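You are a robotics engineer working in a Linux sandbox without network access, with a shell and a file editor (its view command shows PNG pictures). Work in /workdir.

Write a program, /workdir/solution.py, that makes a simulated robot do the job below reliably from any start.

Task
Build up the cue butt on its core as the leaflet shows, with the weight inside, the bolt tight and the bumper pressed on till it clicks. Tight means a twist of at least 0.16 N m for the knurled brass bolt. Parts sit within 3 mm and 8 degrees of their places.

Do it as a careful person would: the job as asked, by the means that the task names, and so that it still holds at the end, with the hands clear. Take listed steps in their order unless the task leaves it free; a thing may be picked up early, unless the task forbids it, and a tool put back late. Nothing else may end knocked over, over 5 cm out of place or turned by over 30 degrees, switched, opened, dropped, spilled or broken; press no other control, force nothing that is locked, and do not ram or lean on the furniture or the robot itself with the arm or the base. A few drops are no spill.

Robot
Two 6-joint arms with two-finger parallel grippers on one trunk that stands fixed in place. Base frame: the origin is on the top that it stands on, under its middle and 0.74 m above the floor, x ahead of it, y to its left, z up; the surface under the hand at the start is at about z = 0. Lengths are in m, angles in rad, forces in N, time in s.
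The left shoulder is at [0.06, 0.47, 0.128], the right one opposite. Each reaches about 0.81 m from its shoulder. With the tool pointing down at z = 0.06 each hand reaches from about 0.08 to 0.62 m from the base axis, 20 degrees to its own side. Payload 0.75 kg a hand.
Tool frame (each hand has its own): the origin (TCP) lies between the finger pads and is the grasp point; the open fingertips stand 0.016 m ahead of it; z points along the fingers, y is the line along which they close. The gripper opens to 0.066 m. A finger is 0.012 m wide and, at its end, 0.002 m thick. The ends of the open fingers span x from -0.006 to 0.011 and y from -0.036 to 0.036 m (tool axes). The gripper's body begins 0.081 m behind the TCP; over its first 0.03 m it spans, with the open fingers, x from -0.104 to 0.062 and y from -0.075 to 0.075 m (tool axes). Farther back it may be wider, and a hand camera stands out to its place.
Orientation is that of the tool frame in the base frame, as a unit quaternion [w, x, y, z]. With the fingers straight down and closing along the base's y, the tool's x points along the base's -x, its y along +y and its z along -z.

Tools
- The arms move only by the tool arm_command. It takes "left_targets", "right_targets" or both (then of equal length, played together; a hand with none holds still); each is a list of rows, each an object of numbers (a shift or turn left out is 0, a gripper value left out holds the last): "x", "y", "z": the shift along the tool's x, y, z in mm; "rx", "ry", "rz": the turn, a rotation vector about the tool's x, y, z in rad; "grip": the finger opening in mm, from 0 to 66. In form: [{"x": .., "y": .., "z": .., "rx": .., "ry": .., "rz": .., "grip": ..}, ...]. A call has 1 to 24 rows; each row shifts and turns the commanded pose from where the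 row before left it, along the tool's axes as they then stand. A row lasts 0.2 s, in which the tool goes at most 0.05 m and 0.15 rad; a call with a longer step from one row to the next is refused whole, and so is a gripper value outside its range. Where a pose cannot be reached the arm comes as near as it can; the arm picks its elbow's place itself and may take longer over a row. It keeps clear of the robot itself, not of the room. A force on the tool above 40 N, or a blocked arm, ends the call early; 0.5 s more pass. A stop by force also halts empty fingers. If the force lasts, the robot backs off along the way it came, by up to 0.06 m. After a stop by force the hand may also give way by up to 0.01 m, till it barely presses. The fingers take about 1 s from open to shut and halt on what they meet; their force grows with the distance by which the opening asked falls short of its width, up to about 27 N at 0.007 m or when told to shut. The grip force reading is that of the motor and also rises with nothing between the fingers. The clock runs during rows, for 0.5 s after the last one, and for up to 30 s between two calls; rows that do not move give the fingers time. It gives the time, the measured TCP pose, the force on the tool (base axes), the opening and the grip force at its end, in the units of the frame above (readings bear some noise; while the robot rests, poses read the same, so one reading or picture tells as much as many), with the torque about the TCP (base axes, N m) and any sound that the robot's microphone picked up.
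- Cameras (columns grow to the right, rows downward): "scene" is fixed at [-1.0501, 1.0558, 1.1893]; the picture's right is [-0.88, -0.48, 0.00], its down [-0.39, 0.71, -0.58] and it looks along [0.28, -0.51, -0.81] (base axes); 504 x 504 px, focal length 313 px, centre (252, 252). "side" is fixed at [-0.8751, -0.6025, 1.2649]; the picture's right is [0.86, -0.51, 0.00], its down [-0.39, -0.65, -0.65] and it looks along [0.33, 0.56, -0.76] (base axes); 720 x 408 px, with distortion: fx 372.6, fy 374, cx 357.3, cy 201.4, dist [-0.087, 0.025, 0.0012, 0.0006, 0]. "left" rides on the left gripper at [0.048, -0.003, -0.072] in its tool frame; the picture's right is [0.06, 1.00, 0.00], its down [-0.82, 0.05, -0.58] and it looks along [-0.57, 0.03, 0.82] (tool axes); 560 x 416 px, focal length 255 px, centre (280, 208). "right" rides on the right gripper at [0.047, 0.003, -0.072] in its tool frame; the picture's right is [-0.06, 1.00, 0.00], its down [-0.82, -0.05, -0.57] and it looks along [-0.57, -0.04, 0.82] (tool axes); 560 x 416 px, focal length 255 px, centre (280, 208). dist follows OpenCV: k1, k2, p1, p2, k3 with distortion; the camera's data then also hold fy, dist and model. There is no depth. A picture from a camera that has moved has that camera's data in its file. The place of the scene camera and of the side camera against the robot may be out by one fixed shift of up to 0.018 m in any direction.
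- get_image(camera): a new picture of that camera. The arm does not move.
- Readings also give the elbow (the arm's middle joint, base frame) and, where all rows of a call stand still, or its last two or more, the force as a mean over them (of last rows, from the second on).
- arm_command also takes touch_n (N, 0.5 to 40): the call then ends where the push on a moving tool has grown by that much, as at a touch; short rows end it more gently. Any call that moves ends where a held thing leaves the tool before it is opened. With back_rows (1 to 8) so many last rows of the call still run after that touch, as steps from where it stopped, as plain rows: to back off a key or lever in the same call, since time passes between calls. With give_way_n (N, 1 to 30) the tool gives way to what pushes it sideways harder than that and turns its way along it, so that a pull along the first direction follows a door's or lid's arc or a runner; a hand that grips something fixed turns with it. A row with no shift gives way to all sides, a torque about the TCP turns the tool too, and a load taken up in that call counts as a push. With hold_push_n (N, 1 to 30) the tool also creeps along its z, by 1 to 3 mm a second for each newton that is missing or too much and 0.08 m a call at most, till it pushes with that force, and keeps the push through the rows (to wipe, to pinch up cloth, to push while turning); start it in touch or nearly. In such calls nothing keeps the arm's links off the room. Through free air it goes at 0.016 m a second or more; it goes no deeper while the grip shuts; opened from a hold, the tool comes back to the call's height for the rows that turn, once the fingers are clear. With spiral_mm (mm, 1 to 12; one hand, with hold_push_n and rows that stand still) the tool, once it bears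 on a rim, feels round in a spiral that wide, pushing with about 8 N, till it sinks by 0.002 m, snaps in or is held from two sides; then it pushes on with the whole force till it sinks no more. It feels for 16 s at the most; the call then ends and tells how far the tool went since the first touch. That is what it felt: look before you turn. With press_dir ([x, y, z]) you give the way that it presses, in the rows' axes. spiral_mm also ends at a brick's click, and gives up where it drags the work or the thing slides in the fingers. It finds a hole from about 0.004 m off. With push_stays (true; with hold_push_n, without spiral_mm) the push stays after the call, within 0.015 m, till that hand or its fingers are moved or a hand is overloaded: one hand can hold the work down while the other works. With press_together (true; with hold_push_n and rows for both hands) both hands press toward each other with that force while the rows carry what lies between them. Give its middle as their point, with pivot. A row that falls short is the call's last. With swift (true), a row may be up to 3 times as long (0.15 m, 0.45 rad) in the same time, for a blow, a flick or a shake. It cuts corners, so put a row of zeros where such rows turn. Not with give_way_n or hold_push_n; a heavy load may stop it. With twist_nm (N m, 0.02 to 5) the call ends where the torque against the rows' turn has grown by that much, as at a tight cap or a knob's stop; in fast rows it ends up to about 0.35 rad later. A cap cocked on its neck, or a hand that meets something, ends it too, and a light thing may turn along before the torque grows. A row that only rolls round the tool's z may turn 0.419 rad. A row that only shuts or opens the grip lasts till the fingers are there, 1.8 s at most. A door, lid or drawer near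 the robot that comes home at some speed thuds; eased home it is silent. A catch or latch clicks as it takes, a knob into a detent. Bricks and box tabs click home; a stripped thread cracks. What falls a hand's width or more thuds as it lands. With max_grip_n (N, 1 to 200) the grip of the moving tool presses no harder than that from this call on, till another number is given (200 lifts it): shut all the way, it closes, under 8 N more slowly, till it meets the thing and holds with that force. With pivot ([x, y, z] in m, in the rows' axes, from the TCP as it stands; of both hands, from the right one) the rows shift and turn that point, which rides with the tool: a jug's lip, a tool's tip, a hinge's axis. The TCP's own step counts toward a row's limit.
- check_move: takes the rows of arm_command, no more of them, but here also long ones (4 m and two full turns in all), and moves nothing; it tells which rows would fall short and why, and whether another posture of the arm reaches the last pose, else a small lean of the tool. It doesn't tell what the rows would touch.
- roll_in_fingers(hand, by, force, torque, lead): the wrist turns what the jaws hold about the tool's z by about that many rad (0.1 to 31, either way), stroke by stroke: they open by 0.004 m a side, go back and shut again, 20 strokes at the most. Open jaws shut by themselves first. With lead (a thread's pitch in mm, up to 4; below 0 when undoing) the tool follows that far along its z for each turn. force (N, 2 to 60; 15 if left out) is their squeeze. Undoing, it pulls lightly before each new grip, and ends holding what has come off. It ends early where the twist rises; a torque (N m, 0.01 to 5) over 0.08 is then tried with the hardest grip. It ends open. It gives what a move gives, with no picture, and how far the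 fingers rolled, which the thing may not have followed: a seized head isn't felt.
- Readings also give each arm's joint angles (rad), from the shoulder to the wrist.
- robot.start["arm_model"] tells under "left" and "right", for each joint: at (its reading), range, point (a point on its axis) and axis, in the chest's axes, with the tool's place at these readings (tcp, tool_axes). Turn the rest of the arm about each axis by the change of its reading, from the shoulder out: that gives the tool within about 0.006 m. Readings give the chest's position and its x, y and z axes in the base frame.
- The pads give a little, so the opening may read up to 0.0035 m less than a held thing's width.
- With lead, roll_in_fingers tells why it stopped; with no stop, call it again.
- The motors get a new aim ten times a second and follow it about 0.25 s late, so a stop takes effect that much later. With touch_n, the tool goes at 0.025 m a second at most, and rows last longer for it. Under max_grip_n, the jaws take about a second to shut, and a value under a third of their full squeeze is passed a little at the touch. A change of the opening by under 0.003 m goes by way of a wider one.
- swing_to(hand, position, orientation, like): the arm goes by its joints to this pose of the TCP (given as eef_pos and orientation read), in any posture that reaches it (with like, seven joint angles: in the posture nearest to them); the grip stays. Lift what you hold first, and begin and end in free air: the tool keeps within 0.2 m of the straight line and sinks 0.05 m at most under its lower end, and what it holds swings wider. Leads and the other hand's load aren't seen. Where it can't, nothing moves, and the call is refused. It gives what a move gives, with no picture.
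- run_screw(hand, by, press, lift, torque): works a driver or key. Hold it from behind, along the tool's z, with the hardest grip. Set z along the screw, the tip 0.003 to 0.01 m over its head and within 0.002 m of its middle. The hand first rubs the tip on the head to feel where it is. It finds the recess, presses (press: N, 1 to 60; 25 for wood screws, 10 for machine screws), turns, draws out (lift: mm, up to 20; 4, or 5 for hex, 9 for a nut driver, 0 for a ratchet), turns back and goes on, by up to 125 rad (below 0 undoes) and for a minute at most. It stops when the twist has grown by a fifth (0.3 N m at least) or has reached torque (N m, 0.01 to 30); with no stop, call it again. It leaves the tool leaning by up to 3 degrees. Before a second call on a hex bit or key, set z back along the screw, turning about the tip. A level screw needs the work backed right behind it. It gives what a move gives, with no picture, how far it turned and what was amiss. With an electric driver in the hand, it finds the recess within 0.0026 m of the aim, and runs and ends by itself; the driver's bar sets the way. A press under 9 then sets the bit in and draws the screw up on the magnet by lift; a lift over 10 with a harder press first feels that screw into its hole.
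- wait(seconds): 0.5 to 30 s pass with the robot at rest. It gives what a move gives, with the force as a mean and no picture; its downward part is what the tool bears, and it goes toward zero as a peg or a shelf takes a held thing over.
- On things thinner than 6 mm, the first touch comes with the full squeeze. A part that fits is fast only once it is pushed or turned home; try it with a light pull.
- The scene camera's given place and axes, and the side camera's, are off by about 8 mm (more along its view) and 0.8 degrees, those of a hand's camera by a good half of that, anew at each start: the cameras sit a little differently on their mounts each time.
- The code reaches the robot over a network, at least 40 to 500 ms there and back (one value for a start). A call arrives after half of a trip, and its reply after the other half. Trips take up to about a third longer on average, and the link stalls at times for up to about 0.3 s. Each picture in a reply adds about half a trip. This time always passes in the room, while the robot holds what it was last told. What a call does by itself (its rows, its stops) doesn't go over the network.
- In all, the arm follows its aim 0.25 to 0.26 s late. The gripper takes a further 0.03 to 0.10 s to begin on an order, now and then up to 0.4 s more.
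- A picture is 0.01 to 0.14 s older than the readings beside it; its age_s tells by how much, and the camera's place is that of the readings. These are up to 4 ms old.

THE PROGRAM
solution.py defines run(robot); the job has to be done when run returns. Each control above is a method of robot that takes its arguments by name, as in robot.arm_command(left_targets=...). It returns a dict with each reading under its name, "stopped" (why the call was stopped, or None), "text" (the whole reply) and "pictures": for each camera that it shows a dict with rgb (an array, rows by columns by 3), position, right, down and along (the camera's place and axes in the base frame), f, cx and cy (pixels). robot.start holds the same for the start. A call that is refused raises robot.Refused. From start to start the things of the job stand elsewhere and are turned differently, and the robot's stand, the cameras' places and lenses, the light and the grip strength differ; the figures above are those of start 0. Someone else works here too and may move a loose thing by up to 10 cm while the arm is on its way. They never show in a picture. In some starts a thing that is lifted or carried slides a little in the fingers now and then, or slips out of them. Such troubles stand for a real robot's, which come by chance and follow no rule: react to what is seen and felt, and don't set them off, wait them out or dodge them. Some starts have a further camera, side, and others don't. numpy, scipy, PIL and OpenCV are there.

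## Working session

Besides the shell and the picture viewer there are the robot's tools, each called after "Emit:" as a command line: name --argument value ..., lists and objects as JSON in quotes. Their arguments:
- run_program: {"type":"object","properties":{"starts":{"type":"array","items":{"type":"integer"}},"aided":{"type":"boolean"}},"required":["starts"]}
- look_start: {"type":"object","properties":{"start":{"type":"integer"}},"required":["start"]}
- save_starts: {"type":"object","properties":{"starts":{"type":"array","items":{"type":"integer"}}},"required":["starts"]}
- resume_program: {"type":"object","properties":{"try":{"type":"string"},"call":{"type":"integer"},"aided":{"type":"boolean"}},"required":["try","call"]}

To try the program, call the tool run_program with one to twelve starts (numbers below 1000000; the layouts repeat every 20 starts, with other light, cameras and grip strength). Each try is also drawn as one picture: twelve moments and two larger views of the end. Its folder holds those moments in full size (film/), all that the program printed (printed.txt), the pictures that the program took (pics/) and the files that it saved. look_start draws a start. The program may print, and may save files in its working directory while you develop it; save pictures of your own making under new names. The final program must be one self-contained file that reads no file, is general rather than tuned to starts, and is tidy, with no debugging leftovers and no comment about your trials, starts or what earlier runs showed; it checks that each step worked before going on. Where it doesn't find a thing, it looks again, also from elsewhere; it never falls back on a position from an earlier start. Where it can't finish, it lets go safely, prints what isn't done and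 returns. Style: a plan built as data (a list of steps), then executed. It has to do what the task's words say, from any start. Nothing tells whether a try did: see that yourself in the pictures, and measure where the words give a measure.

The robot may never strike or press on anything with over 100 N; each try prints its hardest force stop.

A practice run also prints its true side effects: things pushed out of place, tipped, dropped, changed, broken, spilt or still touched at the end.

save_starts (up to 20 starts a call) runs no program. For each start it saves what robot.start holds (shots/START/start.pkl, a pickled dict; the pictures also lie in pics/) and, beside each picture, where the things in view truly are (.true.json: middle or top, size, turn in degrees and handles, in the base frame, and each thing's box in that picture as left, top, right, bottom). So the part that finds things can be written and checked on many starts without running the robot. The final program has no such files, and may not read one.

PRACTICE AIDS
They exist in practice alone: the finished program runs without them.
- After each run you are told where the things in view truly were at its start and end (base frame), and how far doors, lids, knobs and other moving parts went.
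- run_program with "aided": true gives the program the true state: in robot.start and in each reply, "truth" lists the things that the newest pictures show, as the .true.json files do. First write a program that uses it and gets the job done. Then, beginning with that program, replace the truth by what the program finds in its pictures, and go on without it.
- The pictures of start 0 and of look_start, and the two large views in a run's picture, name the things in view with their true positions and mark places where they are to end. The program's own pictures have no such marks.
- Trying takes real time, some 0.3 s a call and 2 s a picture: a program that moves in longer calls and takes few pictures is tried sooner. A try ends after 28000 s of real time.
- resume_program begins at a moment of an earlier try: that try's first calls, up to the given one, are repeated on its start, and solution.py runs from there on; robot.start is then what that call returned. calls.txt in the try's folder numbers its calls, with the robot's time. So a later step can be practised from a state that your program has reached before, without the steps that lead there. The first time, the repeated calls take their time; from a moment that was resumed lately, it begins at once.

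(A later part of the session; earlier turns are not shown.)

```bash
cd /workdir; ls; wc -l src/*; cat tools/mk.sh; cat src/10_geometry.py src/15_shapes.py src/20_arm.py
```

```text
__pycache__
dev
old
pics
runs
shots
solution.py
src
start0
tools
v
  140 src/10_geometry.py
  114 src/15_shapes.py
  192 src/20_arm.py
  126 src/30_view.py
  165 src/40_calibrate.py
  146 src/60_fit.py
  187 src/70_scene.py
  201 src/80_search.py
  163 src/85_grasp.py
  161 src/88_scout.py
  388 src/90_job.py
 1983 total
#!/bin/bash
# mk.sh [RUN/sK] : development build;  mk.sh final : the clean program
cd /workdir
if [ "$1" = final ]; then cat src/*.py | grep -v '#dbg$' > solution.py
else cat src/*.py dev/truth.py dev/util.py > solution.py; [ -n "$1" ] && echo "RESUME='$1'" >> solution.py; cat dev/rec.py >> solution.py; fi
python tools/lint.py; python -m py_compile solution.py
"""Build up a cue butt on its core, with two arms and their hand cameras.

The arms are first calibrated against the parts board.  Every part is a body of revolution; it is
found by its colour and then measured by fitting its outline to the pictures, before it is gripped,
in the fingers, and on the core.  Lengths are in m and angles in rad unless said otherwise.
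"""

from collections.abc import Callable
from contextlib import suppress
from dataclasses import dataclass, field, replace
from functools import cached_property
from itertools import pairwise, product

import cv2
import numpy as np
from scipy.linalg import block_diag
from scipy.optimize import least_squares
from scipy.spatial.transform import Rotation

MM = 0.001
DEG = np.pi / 180
X, Y, Z = np.eye(3)


class Setback(Exception):
    """A move did not turn out as planned; the step may be tried again."""


# ------------------------------------------------------------------------------------- geometry


def unit(v):
    return v / (np.linalg.norm(v, axis=-1, keepdims=True) + 1e-12)


def dot(a, b):
    return np.sum(a * b, axis=-1)


def length(v):
    return np.linalg.norm(v, axis=-1)


def angle_between(a, b):
    return np.arccos(np.clip(dot(unit(a), unit(b)), -1, 1))


def heading(angle):
    """Level unit vector(s) at this angle from the x axis."""
    return np.stack([np.cos(angle), np.sin(angle), np.zeros(np.shape(angle))], axis=-1)


def axes_along(axis):
    """Axes whose z is this one and whose y is level."""
    level = unit(np.cross(Z, axis) + 1e-9 * Y)
    return np.column_stack([np.cross(level, axis), level, axis])


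def rotation(vector):
    return Rotation.from_rotvec(vector).as_matrix()


def rotation_vector(matrix):
    return Rotation.from_matrix(matrix).as_rotvec()


def about(axis, angle):
    """Rotation(s) about a coordinate axis, given as 0, 1 or 2."""
    i, j = (axis + 1) % 3, (axis + 2) % 3
    out = np.zeros(np.shape(angle) + (3, 3))
    out[..., axis, axis] = 1
    out[..., i, i] = out[..., j, j] = np.cos(angle)
    out[..., j, i] = np.sin(angle)
    out[..., i, j] = -np.sin(angle)
    return out


def frame(axes, origin):
    """Homogeneous transform(s)."""
    out = np.zeros(np.broadcast_shapes(np.shape(axes)[:-2], np.shape(origin)[:-1]) + (4, 4))
    out[..., :3, :3], out[..., :3, 3], out[..., 3, 3] = axes, origin, 1
    return out


def nudge(six):
    """The transform of a shift and a rotation vector."""
    return frame(rotation(six[3:]), six[:3])


def shifted(pose, shift):
    return frame(pose[..., :3, :3], pose[..., :3, 3] + shift)


def backed(pose, distance):
    """The pose drawn back along its own z."""
    return shifted(pose, -np.asarray(distance)[..., None] * pose[..., :3, 2])


def apply(pose, points):
    return points @ np.swapaxes(pose[..., :3, :3], -1, -2) + (pose[..., None, :3, 3] if pose.ndim > 2 else pose[:3, 3])


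def inverse(pose):
    return np.linalg.inv(pose)


def downward(yaw, lean=0.0):
    """Axes of a hand that points down, its camera looking toward yaw; lean < 0 points it that way too."""
    return about(2, yaw) @ about(1, np.pi + lean)


def distance_to_segment(points, a, b):
    along = np.clip(dot(points - a, b - a) / dot(b - a, b - a), 0, 1)
    return length(points - a - along[..., None] * (b - a))


def outside(beyond):
    """Signed distance from a box, given how far a point is beyond each pair of its faces."""
    return length(np.maximum(beyond, 0)) + np.minimum(beyond.max(axis=-1), 0)


@dataclass(frozen=True, eq=False)
class Place:
    """Where a body of revolution is: the middle of its foot and the direction of its upper end."""

    foot: np.ndarray
    axis: np.ndarray = field(default_factory=Z.copy)

    def moved(self, pose):
        return Place(apply(pose, self.foot), pose[:3, :3] @ self.axis)

    def point(self, height):
        return self.foot + height * self.axis

    def raised(self, height):
        return Place(self.point(height), self.axis)

    @property
    def tilt(self):
        return angle_between(self.axis, Z)


# --------------------------------------------------------------------------------------- things

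RING_RADIUS = 15.45 * MM
SEAT, CORE_HEIGHT = 56 * MM, 165 * MM  # where the first ring sits and the core ends, above the holder's foot
BOLT_SHANK = 14.2 * MM


@dataclass(frozen=True, eq=False)
class Shape:
    """A body of revolution: a pile of drums (radius, bottom, top) and further rims (radius, height)."""

    drums: np.ndarray
    rims: np.ndarray
    lowest: float = -np.inf  # edges below this height are not looked for

    @cached_property
    def height(self):
        return max([*self.drums[:, 2], *self.rims[:, 1]])

    @cached_property
    def radius(self):
        return self.drums[:, 0].max()

    def raised(self, height):
        return Shape(self.drums + [0, height, height], self.rims + [0, height])

    def joined(self, other):
        return Shape(np.vstack([self.drums, other.drums]), np.vstack([self.rims, other.rims]))


def turned(*drums, rims=()):
    """A shape from its sizes in mm."""
    return Shape(MM * np.array(drums, float), MM * np.reshape(rims, (-1, 2)))


def tube(height, hole):
    return turned((RING_RADIUS / MM, 0, height), rims=[(hole, 0), (hole, height)])


CORE_END = turned((9, 163, 163.6), rims=[(7.8, 165), (5.5, 165)])
SHAPES = {
    "black ring": tube(5, 10),
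    "checked ring": tube(8, 10.5),
    "red ring": tube(5, 10),
    "blue ring": tube(5, 10),
    "sleeve": tube(50, 10),
    "cap": tube(19.5, 9.3),
    "weight": turned((5, 1, 39), rims=[(3.8, 0), (3.8, 40)]),
    "bolt": turned((4, 0, 2.6), (4.9, 2.6, 14.2), (12, 14.2, 25.1), rims=[(11, 26.1)]),
    "bumper": turned((15.2, 1.3, 15.4), rims=[(13.9, 18), (13, 0)]),
    "holder": turned((61.8, 0, 14.5), (23.5, 14.5, 32.2), (15.45, 32.2, 56), (9, 56, 163.6), rims=CORE_END.rims / MM),
}


@dataclass(eq=False)
class Thing:
    kind: str
    place: Place
    shape: Shape = None

    def __post_init__(self):
        self.shape = self.shape or SHAPES[self.kind]

    @property
    def middle(self):
        return self.place.point(self.shape.height / 2)

    def at(self, place):
        return replace(self, place=place)

    def moved(self, pose):
        return self.at(self.place.moved(pose))

    def shifted(self, shift):
        return self.at(Place(self.place.foot + shift, self.place.axis))

    def pointed(self, axis):
        """Turned about its middle, so that it has this axis."""
        return self.at(Place(self.middle - axis * self.shape.height / 2, axis))

    def distance(self, points):
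        """Signed distance from its surface; holes count as filled."""
        offset = points - self.place.foot
        up = offset @ self.place.axis
        out = np.sqrt(np.maximum(dot(offset, offset) - up**2, 0))
        beyond = [(out - radius, np.maximum(bottom - up, up - top)) for radius, bottom, top in self.shape.drums]
        return outside(np.moveaxis(beyond, 1, -1)).min(axis=0)

    def spokes(self, count):
        return heading((np.arange(count) + 0.5) * 2 * np.pi / count) @ axes_along(self.place.axis).T

    def skin(self, count=8):
        """Points on its rims and half way between them."""
        rows = [(r, h) for r, bottom, top in self.shape.drums for h in (bottom, (bottom + top) / 2, top)]
        return np.vstack([self.place.point(h) + r * self.spokes(count) for r, h in rows])

    def may_hide(self, points, eye):
        size = np.hypot(self.shape.radius, self.shape.height / 2) + 2 * MM
        return np.any(distance_to_segment(self.middle, points, eye) < size)

    def hides(self, points, eye, shrink=0.25 * MM):
        """Whether it stands between the eye and each of these points."""
        offset, ray = points - self.place.foot, eye - points
        up, climb = offset @ self.place.axis, ray @ self.place.axis + 1e-12
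        a, b, c = dot(ray, ray) - climb**2 + 1e-12, dot(offset, ray) - up * climb, dot(offset, offset) - up**2
        hidden = np.zeros(np.shape(up), bool)
        for radius, bottom, top in self.shape.drums + shrink * np.array([-1, 1, -1]):
            spread = np.sqrt(np.maximum(b**2 - a * (c - radius**2), 0))
            ends = np.sort([(bottom - up) / climb, (top - up) / climb], axis=0)
            enter, leave = np.maximum((-b - spread) / a, ends[0]), np.minimum((-b + spread) / a, ends[1])
            hidden |= np.maximum(enter, 0) < np.minimum(leave, 1)
        return hidden


# ----------------------------------------------------------------------------------------- arms

UPPER_ARM, ELBOW_SET, FOREARM, HAND = np.hypot(0.3, 0.06), np.arctan2(0.06, 0.3), 0.3, 0.2
JOINT_RANGE = np.array([[-2.6, -0.56, 0.4, -2.9, 0.3, -2.95], [2.6, 1.15, 3.0, 2.9, 2.13, 2.95]])
JOINT_FRICTION = np.array([3.5, 12.0, 9.0, 3.5, 4.0, 5.0]) * 1e-3  # how far a joint trails its aim
JOINT_SAG = np.array([0.0, 14.0, 9.0, 0.0, 0.0, 0.0]) * 1e-3
EASE_IN = np.array([0.4, 0.7, 0.9, 1.0, 1.0, 1.0])[:, None]  # shares of a move's last step
OPEN = 66 * MM


class Arm:
    """One arm: its kinematics, its calibration and moves that allow for the joints' friction.

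    `joints` and `pose` are the true ones, that is the motors' readings with the calibration applied.
    """

    def __init__(self, robot, side):
        self.robot, self.side = robot, side
        self.sign = 1 if side == "left" else -1
        self.shoulder = np.add(robot.start["chest position"], robot.start["arm_model"][side]["point"][1])
        self.offset = np.zeros(6)  # true joint angles less the read ones
        self.slack = np.eye(4)  # the fingers' frame in that of the wrist
        self.heard = ""
        self.note(robot.start)
        self.given_mount = inverse(self.read_pose) @ camera_frame(robot.start["pictures"][side])
        self.mount = self.given_mount  # the camera in the fingers' frame
        self.wood = None  # the board's log colour, as this camera shows it
        self.aim = self.read_pose
        self.lag = -JOINT_SAG  # aim less reading, friction apart
        self.way = np.zeros(6)  # which way each joint went last
        self.load = self.grasped = None  # the thing in the fingers' frame, as last seen and as first gripped

    def links(self, q):
        """Elbow, wrist and tool frame at these joint angles."""
        q = np.moveaxis(q, -1, 0)
        waist = about(2, q[0])
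        elbow = self.shoulder + UPPER_ARM * (waist @ about(1, q[1] + ELBOW_SET))[..., 2]
        forearm = waist @ about(1, q[1] + q[2])
        wrist = elbow + FOREARM * forearm[..., 2]
        axes = forearm @ about(2, q[3]) @ about(1, q[4]) @ about(2, q[5])
        return elbow, wrist, frame(axes, wrist + HAND * axes[..., 2])

    def solve(self, tool):
        """Joint angles for a tool frame, elbow up; NaN where it is out of reach."""
        wrist = tool[..., :3, 3] - HAND * tool[..., :3, 2] - self.shoulder
        waist, out = np.arctan2(wrist[..., 1], wrist[..., 0]), length(wrist[..., :2])
        cos = (dot(wrist, wrist) - UPPER_ARM**2 - FOREARM**2) / (2 * UPPER_ARM * FOREARM)
        bend = np.arccos(np.where(np.abs(cos) <= 1, cos, np.nan))
        upper = np.arctan2(out, wrist[..., 2]) - np.arctan2(FOREARM * np.sin(bend), UPPER_ARM + FOREARM * cos)
        m = np.swapaxes(about(2, waist) @ about(1, upper + bend), -1, -2) @ tool[..., :3, :3]
        roll, spin = np.arctan2(m[..., 1, 2], m[..., 0, 2]), np.arctan2(m[..., 2, 1], -m[..., 2, 0])
        pitch = np.arccos(np.clip(m[..., 2, 2], -1, 1))
        return np.stack([waist, upper - ELBOW_SET, bend + ELBOW_SET, roll, pitch, spin], axis=-1)

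    def pose_at(self, q):
        return self.links(q)[2] @ self.slack

    def joints_for(self, pose):
        return self.solve(pose @ inverse(self.slack))

    def room(self, q):
        """How far the joints are from the ends of their ranges; negative if they are beyond."""
        read = q - self.offset
        return np.nan_to_num(np.minimum(read - JOINT_RANGE[0], JOINT_RANGE[1] - read).min(axis=-1), nan=-1)

    def shifted_joints(self, q, shift):
        """Joint angles with the hand shifted, and drawn in toward the shoulder as far as that takes."""
        pose = self.pose_at(q)
        inward = (self.shoulder - pose[:3, 3]) * [1, 1, 0]
        options = self.joints_for(shifted(pose, shift + np.linspace(0, 0.5, 11)[:, None] * inward))
        return next((option for option in options if self.room(option) > 0 and np.abs(option - q).max() < 2), q)

    @property
    def joints(self):
        return self.read_joints + self.offset

    @property
    def pose(self):
        return self.pose_at(self.joints)

    def note(self, reply):
        w, *xyz = reply[f"{self.side}_orientation"]
        self.read_pose = frame(Rotation.from_quat([*xyz, w]).as_matrix(), reply[f"{self.side}_eef_pos"])
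        self.read_joints = self.solve(self.read_pose)
        self.width = reply[f"{self.side}_width"]
        self.twist = reply[f"{self.side}_torque"][2]  # about the vertical, in N m
        self.angles = list(reply[f"{self.side}_joint angles"])
        self.heard += str(reply.get("heard", ""))
        self.reply = reply  #dbg

    def holds(self, thing):
        return -5 * MM < self.width - 2 * thing.shape.radius < 2 * MM

    def anchor(self):
        """In free air, give the arm an absolute aim, so that the aim is known exactly again."""
        aim = self.links(self.read_joints - JOINT_SAG)[2]
        *xyz, w = map(float, Rotation.from_matrix(aim[:3, :3]).as_quat())
        target = {"position": aim[:3, 3].tolist(), "orientation": [w, *xyz]}
        self.note(self.robot.swing_to(hand=self.side, like=self.angles, **target))
        self.aim, self.lag, self.way = aim, -JOINT_SAG, np.zeros(6)

    def send(self, aims, grip=None, **options):
        """Command these tool frames, one a row; a call that is cut short is a setback."""
        for first in range(0, len(aims), 24):
            rows, last = [], self.aim
            for aim in aims[first : first + 24]:
                step = inverse(last) @ aim
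                values = [*(step[:3, 3] / MM), *rotation_vector(step[:3, :3])]
                rows.append(dict(zip(("x", "y", "z", "rx", "ry", "rz"), map(float, values))))
                last = aim
            if grip is not None:
                rows[0]["grip"] = float(np.clip(grip / MM, 0, 66))
            reply = self.robot.arm_command(**{f"{self.side}_targets": rows}, **options)
            self.note(reply)
            self.aim = last
            if reply["stopped"] or "as far as the arm can" in reply["text"]:
                self.aim = self.read_pose
                raise Setback(f"the {self.side} arm stopped short ({reply['stopped'] or 'out of reach'})")
            if self.load and not self.holds(self.load):
                raise Setback(f"the {self.load.kind} slipped out of the fingers")

    def grip(self, width):
        self.send([self.aim] * 5, grip=width)

    def close_on(self, thing):
        self.grip(2 * thing.shape.radius - 10 * MM)
        return self.holds(thing)

    def roll(self, angle, advance=0.0):
        """Turn the hand about its own axis, going along it meanwhile; then rest for a steady reading."""
        count = int(abs(angle) / 0.145) + 1
        aims = [self.aim @ nudge(np.array([0, 0, advance, 0, 0, angle]) * k / count) for k in range(1, count + 1)]
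        self.send(aims + aims[-1:] * 2)

    def follow(self, path, learn=0.7, **options):
        """Go through these joint angles, one set a row, each joint aimed ahead by its friction."""
        path = np.vstack([self.joints, path])
        path = np.vstack([path[:-1], path[-2] + EASE_IN * (path[-1] - path[-2])])
        aims = []
        for before, after in zip(path, path[1:]):
            self.way = np.clip(self.way + (after - before) / 0.002, -1, 1)
            aims.append(after - self.offset + self.lag + self.way * JOINT_FRICTION)
        self.send(self.within_row_limits(self.links(np.array(aims))[2]), **options)
        self.lag = self.lag + learn * np.clip(path[-1] - self.joints, -0.02, 0.02)

    def within_row_limits(self, aims):
        out, last = [], self.aim
        for aim in aims:
            step = inverse(last) @ aim
            six = np.r_[step[:3, 3], rotation_vector(step[:3, :3])]
            count = int(max(length(six[:3]) / 0.048, length(six[3:]) / 0.145)) + 1
            out += [last @ nudge(six * k / count) for k in range(1, count + 1)]
            last = aim
        return out

    def line(self, start, end, step):
        """Joint angles along the straight line between two poses, without the first."""
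        turn, shift = rotation_vector(end[:3, :3] @ start[:3, :3].T), end[:3, 3] - start[:3, 3]
        count = int(max(length(shift) / step, length(turn) / 0.1)) + 1
        share = np.arange(count + 1)[:, None] / count
        path = self.joints_for(frame(rotation(share * turn) @ start[:3, :3], start[:3, 3] + share * shift))
        if not np.all(np.abs(np.diff(path, axis=0)) < 1):
            raise Setback(f"the {self.side} arm cannot follow a straight line there")
        return path[1:]

    def slide(self, pose, speed=0.06, **options):
        self.follow(self.line(self.pose, pose, speed * 0.2), **options)

    def settle(self, pose, onward, point=np.zeros(3), within=0.6 * MM, tries=6):
        """Bring a point of the hand exactly onto its line of travel, every joint set going that way.

        A joint that sticks cannot be nudged; so the hand backs off and comes in again each time.
        """
        goal = self.joints_for(pose)
        step = goal - self.joints_for(shifted(pose, -10 * MM * onward))
        back = np.where(step > 0, 1, -1) * np.maximum(np.abs(step), 3.5 * JOINT_FRICTION)
        for attempt in range(tries):
            self.follow([goal - back, goal - back, goal], learn=0.9 if attempt < 2 else 0.6)
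            miss = apply(self.pose, point) - apply(pose, point)
            if length(miss - 0.7 * dot(miss, onward) * onward) < within * (1 + 0.15 * attempt):
                break

    def look(self):
        """A picture from this hand's camera."""
        return View(self, self.robot.get_image(camera=self.side)["pictures"][self.side])


def camera_frame(picture):
    u, _, v = np.linalg.svd(np.column_stack([picture["right"], picture["down"], picture["along"]]))
    return frame(u @ v, picture["position"])
```

```bash
cd /workdir; cat src/30_view.py src/40_calibrate.py src/60_fit.py
```

```text
# ------------------------------------------------------------------------------------- pictures

# Edges of one finger that the hand's camera sees, from the tip back; y counts from the pad outward.
FINGER_EDGES = MM * np.array(
    [
        [[7.71, 1.57, 15.92], [12.67, 12.46, -8.8]],  # the outer edge on the camera's side
        [[6.94, 0.0, 16.08], [-2.09, -0.12, 15.83]],  # the tip
        [[-2.09, -0.12, 15.83], [-11.06, 2.4, -8.8]],  # the inner edge on the far side
    ]
)
TONES = np.array([[1 / 3, 1 / 3, 1 / 3], [1, -1, 0], [0, 1, -1]], np.float32).T


def finger_edges(width):
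    """Ends of those edges for both fingers, in the tool's frame."""
    return np.array([(FINGER_EDGES + Y * width / 2) * [1, side, 1] for side in (1, -1)])


def along_edges(ends, count):
    """Points and tangents along straight edges, given by their ends."""
    ends = np.reshape(ends, (-1, 1, 2, 3))
    span = ends[:, :, 1] - ends[:, :, 0]
    points = ends[:, :, 0] + np.linspace(0.1, 0.9, count)[:, None] * span
    return points.reshape(-1, 3), np.broadcast_to(unit(span), points.shape).reshape(-1, 3)


def sample(image, pixels):
    """Values of an image at these (column, row) places."""
    flat = np.reshape(pixels, (-1, 2)).astype(np.float32)
    padded = np.resize(flat, (len(flat) // 1024 + 1, 1024, 2)) if len(flat) else np.zeros((1, 1, 2), np.float32)
    values = cv2.remap(image, padded, None, cv2.INTER_LINEAR, borderMode=cv2.BORDER_REPLICATE)
    return values.reshape(-1, *image.shape[2:])[: len(flat)].reshape(np.shape(pixels)[:-1] + image.shape[2:])


class View:
    """A picture from a hand's camera, with the hand's place at that moment."""

    def __init__(self, arm, picture):
        self.arm, self.width, self.read_joints = arm, arm.width, arm.read_joints
        self.rgb = cv2.GaussianBlur(picture["rgb"].astype(np.float32), (0, 0), 0.6)
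        self.focal = picture["f"]
        self.middle = np.array([picture["cx"], picture["cy"]]) - 0.5
        self.refresh(arm.load)

    def refresh(self, load=None):
        """Apply the arm's present calibration, and mark what the fingers and their load leave clear."""
        self.edge_maps = None, None
        self.hand = self.arm.pose_at(self.read_joints + self.arm.offset)
        self.camera = self.hand @ self.arm.mount
        self.eye = self.camera[:3, 3]
        covered = np.zeros(self.rgb.shape[:2], np.uint8)
        for outer, tip, inner in self.project(finger_edges(self.width), self.arm.mount):
            knuckle = outer[0] + 100 * unit(outer[1] - outer[0])
            side = np.array([900 * np.sign(knuckle[0] - outer[0, 0]), 0])
            root = inner[0] + 600 * unit(inner[1] - inner[0])
            corners = [outer[0], tip[0], tip[1], root, root + side, knuckle + side, knuckle]
            cv2.fillPoly(covered, [np.round(corners).astype(np.int32)], 1)
        if load:
            self.fill(covered, load.moved(self.hand).skin(16), 1)
        covered[[0, -1]] = covered[:, [0, -1]] = 1
        self.clear = 1 - cv2.dilate(covered, np.ones((7, 7))).astype(np.float32)

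    def project(self, points, camera=None):
        camera = self.camera if camera is None else camera
        local = (points - camera[:3, 3]) @ camera[:3, :3]
        return self.focal * local[..., :2] / np.maximum(local[..., 2:], 1e-4) + self.middle

    def shows(self, points):
        return sample(self.clear, self.project(points)) > 0.5

    def fill(self, mask, points, value, margin=0):
        """Paint the convex outline of these points into a mask."""
        depth = (points - self.eye) @ self.camera[:3, 2] - 0.02
        near, far = points[depth <= 0], points[depth > 0]
        share = depth[depth <= 0, None] / (depth[depth <= 0, None] - depth[depth > 0])
        points = np.vstack([far, (near[:, None] + share[..., None] * (far - near[:, None])).reshape(-1, 3)])
        if len(far):
            hull = cv2.convexHull(np.round(self.project(points)).astype(np.int32))
            cv2.fillConvexPoly(mask, hull, value)
            if margin:
                cv2.polylines(mask, [hull], True, value, 2 * margin + 1)

    def tones(self, rgb):
        """Brightness, redness and yellowness of colours, against those of the board's wood."""
        return (np.log(rgb + 5) - self.arm.wood) @ TONES

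    def normals(self, points, tangents, camera=None):
        along = unit(self.project(points + 1e-4 * tangents, camera) - self.project(points, camera))
        return along[..., ::-1] * [1, -1]

    def find_edges(self, points, tangents, reach, camera=None):
        """For each point of an outline: the picture's nearest good edge, its normal and its contrast."""
        pixels, normals = self.project(points, camera), self.normals(points, tangents, camera)
        steps = np.arange(-reach - 1, reach + 1.01, 0.5)
        lines = pixels[:, None] + steps[:, None] * normals[:, None]
        sideways = (normals[:, ::-1] * [1, -1])[:, None]
        strip = sample(self.rgb, np.array([lines - sideways, lines, lines + sideways])).mean(axis=0)
        slope = length(strip[:, 2:] - strip[:, :-2])
        before, here, after = slope[:, :-2], slope[:, 1:-1], slope[:, 2:]
        merit = np.sqrt(here) * ((here >= before) & (here > after)) * np.exp(-0.5 * (steps[2:-2] / reach) ** 2)
        best = np.arange(len(points)), merit.argmax(axis=1)
        bend = np.minimum(before[best] - 2 * here[best] + after[best], -1e-6)
        offsets = steps[2:-2][best[1]] + np.clip(0.25 * (before[best] - after[best]) / bend, -0.25, 0.25)
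        return pixels + offsets[:, None] * normals, normals, here[best] * (merit[best] > 0)

    def edges(self, blur):
        """For each of eight directions, how plain an edge that faces it is near each pixel."""
        if self.edge_maps[0] != blur:
            soft = cv2.GaussianBlur(self.rgb, (0, 0), 0.4 * blur)
            gx, gy = (cv2.Sobel(soft, cv2.CV_32F, k, 1 - k, scale=max(1, 0.6 * blur) / 8) for k in (1, 0))
            xx, xy, yy = dot(gx, gx), dot(gx, gy), dot(gy, gy)
            maps = []
            for c, s, _ in np.float32(heading(np.arange(8) * np.pi / 8)):
                facing = np.maximum(c * c * xx + 2 * c * s * xy + s * s * yy, 0)
                plain = np.tanh(np.maximum(np.sqrt(facing) - 2.5, 0) / 8) * (facing / (xx + yy + 1e-6)) ** 2
                plain = cv2.dilate(plain, np.ones((3, 3)), iterations=round(0.6 * blur))
                maps.append(np.where(self.clear, cv2.GaussianBlur(plain, (0, 0), 0.6 * blur), 0.3))
            self.edge_maps = blur, np.float16(maps)
        return self.edge_maps[1]


def trust(contrast):
    """How much an edge of this contrast counts, from 0 to 1."""
    return np.clip((contrast - 4) / 10, 0, 1)


# ---------------------------------------------------------------------------------- calibration

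BOARD_HALF = np.array([0.095, 0.27])
BOARD_TOP, PEDESTAL_TOP = 9 * MM, 17 * MM
DARK, BLUISH, REDDISH = np.array([[-0.33, -0.33, -0.33], [-1, 0, 1], [1.5, -1.5, 0]])  # of log colours
MARKS = {"black ring": DARK, "checked ring": DARK, "red ring": REDDISH, "blue ring": BLUISH}
# The rings as they are laid out on the board, with x and y from its middle.
BOARD_RINGS = [
    Thing(kind, Place(np.array([x, y, PEDESTAL_TOP])))
    for kind, x, y in [
        ("black ring", -0.050, 0.115),
        ("black ring", -0.050, -0.115),
        ("black ring", 0.015, 0.115),
        ("black ring", 0.015, -0.115),
        ("checked ring", -0.050, 0.178),
        ("checked ring", -0.050, -0.178),
        ("red ring", 0.015, 0.178),
        ("blue ring", -0.030, 0.241),
    ]
]
RING_MIDDLES = np.array([ring.middle for ring in BOARD_RINGS])
BOARD_LABEL = np.array([[x, y, BOARD_TOP] for x in (-0.094, -0.075) for y in (0.145, 0.26)])


def level_frame(x, y, yaw):
    return frame(about(2, yaw), np.stack([x, y, np.zeros(np.shape(x))], axis=-1))


def calibrate_mount(view):
    """Find where the camera sits against the fingers, from their outline in a picture; True if that fits."""
    arm = view.arm
    points, tangents = along_edges(finger_edges(view.width), 12)
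    dark = cv2.GaussianBlur(np.clip((75 - view.rgb.max(axis=2)) / 30, 0, 1), (0, 0), 1)
    rim = cv2.GaussianBlur(np.hypot(*np.gradient(dark)), (0, 0), 1.5)
    shifts = MM * np.mgrid[-12:13, -12:13, -14:15:2].reshape(3, -1).T
    score = sample(rim, view.project(points - shifts[:, None], arm.given_mount)).sum(axis=1)
    values = np.r_[shifts[score.argmax()], np.zeros(3)]
    spread = np.repeat([0.02, 0.01], 3)

    def mount(values):
        return shifted(frame(rotation(values[3:]) @ arm.given_mount[:3, :3], arm.given_mount[:3, 3]), values[:3])

    for reach in (5, 3, 2, 1.5):
        found, normals, contrast = view.find_edges(points, tangents, reach, mount(values))

        def misses(v):
            return np.r_[dot(view.project(points, mount(v)) - found, normals) * trust(contrast), v / spread]

        result = least_squares(misses, values, loss="soft_l1", f_scale=0.3, x_scale=MM)
        values = result.x
    arm.mount = mount(values)
    note('mount', np.mean((np.abs(result.fun[:-6]) < 0.6) * trust(contrast)), values[:3] / MM)  #dbg
    return np.mean((np.abs(result.fun[:-6]) < 0.6) * trust(contrast)) > 0.5


@dataclass(frozen=True, eq=False)
class Spotting:
    """Which of the board's rings a view shows, at which pixels, and the board's rough x, y and yaw."""

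    view: View
    numbers: list
    pixels: np.ndarray
    board: np.ndarray


def spot_rings(view, near=None):
    """Match the board's pattern of rings to a picture, anywhere or near a known place."""
    cell, corner, shape = 2.5 * MM, np.array([-0.15, -0.55]), (300, 440)
    ground = np.dstack([*(np.indices(shape) * cell + corner[:, None, None]), np.full(shape, RING_MIDDLES[0, 2])])
    colours = np.log(sample(view.rgb, view.project(ground)) + 10)
    usable = cv2.erode(np.float32(view.shows(ground) & (length(ground - view.eye) < 0.62)), np.ones((17, 17)))
    radius = cell * np.hypot(*np.mgrid[-10:11, -10:11])
    band, rest = np.abs(radius - 12.5 * MM) < 3 * MM, np.abs(radius - 22 * MM) < 3 * MM
    band, rest = (cv2.filter2D(colours, -1, kernel / kernel.sum()) for kernel in (band, rest))
    stands_out = (band - rest) * (usable * (rest @ BLUISH < -0.24) * (rest @ REDDISH < 0.3))[..., None]
    likeness = [np.float32(stands_out @ MARKS[ring.kind]) for ring in BOARD_RINGS]
    boards = np.mgrid[0.05:0.45:0.005, -0.25:0.25:0.005, -0.3:0.31:0.05].reshape(3, -1)
    if near is not None:
        boards = boards[:, length((boards.T - near) * [1, 1, 0.5]) < 0.07]
    cells = (apply(level_frame(*boards), RING_MIDDLES)[..., :2] - corner) / cell
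    lenient = [cv2.blur(cv2.dilate(np.clip(like, 0, 0.45), np.ones((5, 5))), (5, 5)) for like in likeness]
    best = sum(sample(like, cells[:, k, ::-1]) for k, like in enumerate(lenient)).argmax()
    numbers, pixels = [], []
    for k, like in enumerate(likeness):
        like = like * (length(np.moveaxis(np.indices(shape), 0, -1) - cells[best, k]) < 7)
        if like.max() > 0.2:
            numbers.append(k)
            pixels.append(view.project(ground[np.unravel_index(like.argmax(), shape)]))
    return Spotting(view, numbers, np.array(pixels), boards[:, best])


def board_outline(eye):
    """Points and tangents of the board's and its rings' outlines, in the board's frame."""
    corners = np.c_[BOARD_HALF * [[-1, -1], [1, -1], [1, 1], [-1, 1]], np.full(4, BOARD_TOP)]
    points, tangents = along_edges(np.stack([corners, np.roll(corners, 1, axis=0)], axis=1), 30)
    sharp = dot(np.cross(Z, tangents), eye - points) < 0  # the side under the edge does not show
    parts = [(points, tangents * sharp[:, None])]
    outward = heading(np.arange(20) * np.pi / 10)
    for ring in BOARD_RINGS:
        points = ring.place.foot + RING_RADIUS * outward
        points[:, 2] += ring.shape.height * (dot(outward, eye - points) < 0)
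        parts.append((points, np.cross(Z, outward)))
    return map(np.vstack, zip(*parts))


def calibrate(arms, views, spotted):
    """Find the arms' joint offsets and the board's frame from pictures of the board."""
    if any(sum(spotting.view.arm is arm for spotting in spotted) < 2 for arm in arms):
        raise Setback("the board was not seen well enough")
    values = np.r_[np.median([spotting.board for spotting in spotted], axis=0), np.zeros(12 * len(arms))]
    spread = np.tile(np.r_[np.array([2, 1.5, 1.5, 4, 2, 3]) * DEG, [1.5 * MM] * 3, [0.5 * DEG] * 3], len(arms))

    def cameras(values):
        """Each picture's camera in the board's frame."""
        for arm, own in zip(arms, values[3:].reshape(-1, 12)):
            arm.offset, arm.slack = own[:6], nudge(own[6:])
        to_board = inverse(level_frame(*values[:3]))
        return {view: to_board @ view.arm.pose_at(view.read_joints + view.arm.offset) @ view.arm.mount for view in views}

    def adjust(values, misses, scale):
        def total(v):
            return np.concatenate([*misses(cameras(v)), v[3:] / spread * scale / 2])

        def soften(squares):
            """Cauchy's loss for the pictures, plain squares for the prior."""
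            plain = np.arange(len(squares)) >= len(squares) - len(spread)
            fall = np.where(plain, 1, 1 / (1 + squares))
            return np.array([np.where(plain, squares, np.log1p(squares)), fall, 0 * fall])

        return least_squares(total, values, loss=soften, f_scale=scale, x_scale=0.01, max_nfev=12).x

    def ring_misses(at):
        return [(s.view.project(RING_MIDDLES[s.numbers], at[s.view]) - s.pixels).ravel() for s in spotted]

    for scale in (12, 5, 2):
        values = adjust(values, ring_misses, scale)
    for reach in (5, 3, 2.5):
        edges = []
        for view, camera in cameras(values).items():
            points, tangents = board_outline(camera[:3, 3])
            found, normals, contrast = view.find_edges(points, tangents, reach, camera)
            weights = trust(contrast) * sample(view.clear, view.project(points, camera))
            edges.append((view, points, found, normals * weights[:, None] * 0.4))
        values = adjust(values, lambda at: [dot(v.project(p, at[v]) - f, n) for v, p, f, n in edges], reach / 8)
    cameras(values)
    board = level_frame(*values[:3])
    for view in views:
        view.refresh()
    for arm in arms:
        own = [spotting for spotting in spotted if spotting.view.arm is arm]
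        shares = [agreement(BOARD_RINGS[k].moved(board), s.view)[0] for s in own for k in s.numbers]
        note("calibrated", arm.side, len(own), np.median(shares), arm.offset / DEG, arm.slack[:3, 3] / MM)  #dbg
        if np.median(shares) < 0.35:
            raise Setback(f"the {arm.side} hand's pictures of the board do not agree")
    calibrate_colours(arms, views, board)
    return board


def calibrate_colours(arms, views, board):
    wood = apply(board, np.c_[np.mgrid[-8:9, -26:27].reshape(2, -1).T / 100, np.full(17 * 53, BOARD_TOP)])
    for arm in arms:
        colours = [sample(view.rgb, view.project(wood[view.shows(wood)])) for view in views if view.arm is arm]
        arm.wood = np.log(np.median(np.vstack(colours), axis=0) + 5)


# ------------------------------------------------------------------------------ measuring things


def outline(thing, view, blockers=(), framed=True):
    """Points and tangents of those of a thing's edges that a view shows, or would if it were not framed."""
    place, shape = thing.place, thing.shape
    scale = view.focal / length(thing.middle - view.eye)
    points, tangents = [], []
    for radius, height in [*shape.drums[:, :2], *shape.drums[:, ::2], *shape.rims]:
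        spokes = thing.spokes(int(np.clip(1.6 * radius * scale, 8, 48)))
        points.append(place.point(height) + radius * spokes)
        tangents.append(np.cross(place.axis, spokes))
    aside = np.cross(place.axis, view.eye - place.foot)
    for radius, bottom, top in shape.drums[shape.drums[:, 0] < length(aside)]:
        near = radius / length(aside)
        count = int(np.clip((top - bottom) * length(aside) * scale**2 / view.focal / 4, 1, 24))
        heights = bottom + (top - bottom) * (np.arange(count)[:, None] + 0.5) / count
        for side in (1, -1):
            spoke = near * unit(np.cross(aside, place.axis)) + side * np.sqrt(1 - near**2) * unit(aside)
            points.append(place.point(heights) + radius * spoke)
            tangents.append(np.tile(place.axis, (count, 1)))
    points, tangents = np.vstack(points), np.vstack(tangents)
    shown = ~thing.hides(points, view.eye, 0.2 * MM) & ((points - place.foot) @ place.axis > shape.lowest)
    if framed:
        shown &= visible(points, view, blockers, -1 * MM)
    return points[shown], tangents[shown]


def visible(points, view, blockers, shrink=0.0):
    shown = view.shows(points)
    for blocker in blockers:
        if blocker.may_hide(points, view.eye):
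            shown &= ~blocker.hides(points, view.eye, shrink)
    return shown


def leeway(shifts, turns, axes=np.eye(3)):
    """How firmly a fit is tied to its first guess, from how far that may be off along and about some axes."""
    spread = np.r_[np.broadcast_to(shifts, 3) * MM, np.broadcast_to(turns, 3) * DEG]
    both = np.kron(np.eye(2), axes)
    return both / spread**2 @ both.T


GIRTH_DOUBT = 0.15 * MM
STANDING, TUMBLED = leeway((10, 10, 1), 0.4), leeway((10, 10, 3), 12)


def fit(thing, views, stiffness, blockers=(), reaches=(6, 4, 3, 2, 1.5, 1.5)):
    """Move a thing till its outline lies on the pictures' edges.

    Light and blur make a thing look a little stouter or slimmer, so that is found along with its place.
    """
    stiffness = block_diag(stiffness, GIRTH_DOUBT**-2)
    moved = np.zeros(7)
    for reach in reaches:
        matrix, pull = stiffness, -stiffness @ moved
        for view in views:
            points, tangents = outline(thing, view, blockers)
            outward = unit(np.cross(thing.place.axis, np.cross(points - thing.middle, thing.place.axis)))
            points = points + moved[6] * outward
            found, normals, contrast = view.find_edges(points, tangents, reach)
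            pixels = view.project(points + 1e-5 * np.array([0 * X, X, Y, Z])[:, None])
            slope = dot(pixels[1:] - pixels[0], normals).T / 1e-5
            slope = np.c_[slope, np.cross(points - thing.middle, slope), dot(slope, outward)]
            miss = dot(found - pixels[0], normals)
            weights = trust(contrast) / (1 + (3 * miss / reach) ** 2) * min(1, 60 / (len(points) + 1)) / 0.5**2
            if reach < 4:  # an edge belongs to the line of the outline that is nearest to it
                apart = found[:, None] - pixels[0]
                nearest = np.where(length(apart) < 3.5, np.abs(dot(apart, normals)), np.inf).min(axis=1, initial=np.inf)
                weights = weights * (np.abs(miss) < nearest + 0.6)
            matrix, pull = matrix + slope.T * weights @ slope, pull + slope.T * weights @ miss
        step = np.linalg.solve(matrix, pull)
        moved += step
        thing = thing.shifted(step[:3]).pointed(rotation(step[3:6]) @ thing.place.axis)
    return thing


def level_grid(within, step):
    steps = step * np.arange(-round(within / step), round(within / step) + 1)
    return np.array([(x, y, 0) for x in steps for y in steps])


def edge_scores(thing, views, shifts, step):
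    """Roughly how well a thing's outline meets the pictures' edges after each shift; these lie a step apart."""
    score = 0
    for view in views:
        edges = view.edges(max(1, round(0.6 * step * view.focal / length(thing.middle - view.eye))))
        points, tangents = outline(thing, view, framed=False)
        normals = view.normals(points, tangents)
        facing = np.round(np.arctan2(normals[:, 1], normals[:, 0]) * 8 / np.pi).astype(int) % 8
        pixels = np.clip(np.round(view.project(points + shifts[:, None])).astype(int), 0, np.subtract(edges.shape[:0:-1], 1))
        score = score + (edges[facing, pixels[..., 1], pixels[..., 0]] - 0.3).sum(axis=1) / np.sqrt(len(points) + 1)
    return score


def locate(thing, views, within, stiffness, blockers=()):
    """Seek a thing on its level within some distance of where it is thought to be, then fit it."""
    step = max(within / 12, 0.7 * MM)
    shifts = level_grid(within, step)
    best = shifts[edge_scores(thing, views, shifts, step).argmax()]
    return fit(thing.shifted(best), views, stiffness, blockers, (4, 3, 2, 1.5, 1.5))


def agreement(thing, view, blockers=()):
    """The share of a thing's outline that lies on an edge of the picture, and the number of its points."""
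    points, tangents = outline(thing, view, blockers)
    found, _, contrast = view.find_edges(points, tangents, 2)
    on_edge = np.exp(-0.5 * (length(found - view.project(points)) / 0.8) ** 2) * trust(contrast)
    return on_edge.sum() / (len(points) + 4), len(points)


def coat(thing, view, blockers=()):
    """Points well inside the faces of a thing that a view shows."""
    spokes, points = thing.spokes(20), []
    for radius, bottom, top in thing.shape.drums:
        facing = spokes[dot(spokes, unit(view.eye - thing.middle)) > 0.35]
        points += [thing.place.point(bottom + share * (top - bottom)) + radius * facing for share in (0.25, 0.5, 0.75)]
        points += [thing.place.point(height) + 0.82 * radius * spokes for height in (bottom, top)]
    points = np.vstack(points)
    return points[visible(points, view, [thing], 0.2 * MM) & visible(points, view, blockers)]


def measure_load(view, blockers=()):
    """Measure how the load lies in the fingers: as it was gripped, unless it has plainly slid or swivelled."""
    arm, axes = view.arm, view.hand[:3, :3]
    view.refresh()
    grasped = arm.grasped.moved(view.hand)
    held = fit(grasped, [view], leeway((1, 0.4, 0.7), (1, 2.5, 1), axes), blockers)
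    shifts = MM * np.mgrid[-8:9, 0:1, -8:13].reshape(3, -1).T @ axes.T
    guesses = []
    for swivel in DEG * np.arange(-32, 33, 8):
        guess = grasped.pointed(rotation(swivel * axes[:, 1]) @ grasped.place.axis)
        scores = edge_scores(guess, [view], shifts, 1 * MM) * (1 - 10 * length(shifts) - 0.2 * abs(swivel))
        guesses.append((scores.max(), guess.shifted(shifts[scores.argmax()])))
    guess = max(guesses, key=lambda entry: entry[0])[1]
    slid = fit(guess, [view], leeway((1.5, 0.6, 1.5), (2, 5, 2), axes), blockers, (4, 3, 2, 1.5, 1.5))
    own = lambda t: (t.moved(inverse(view.hand)).middle - arm.grasped.middle) / MM  #dbg
    note("load", arm.grasped.middle / MM, own(held), held.moved(inverse(view.hand)).place.axis[:2] / DEG, agreement(held, view, blockers), "slid", own(slid), slid.moved(inverse(view.hand)).place.axis[:2] / DEG, agreement(slid, view, blockers), arm.width / MM, truly(held))  #dbg
    if agreement(slid, view, blockers)[0] > max(0.4, agreement(held, view, blockers)[0] + 0.1):
        note("SLID")  #dbg
        held, arm.grasped = slid, slid.moved(inverse(view.hand))
    arm.load = held.moved(inverse(view.hand))
    view.refresh(arm.load)
    return held
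```

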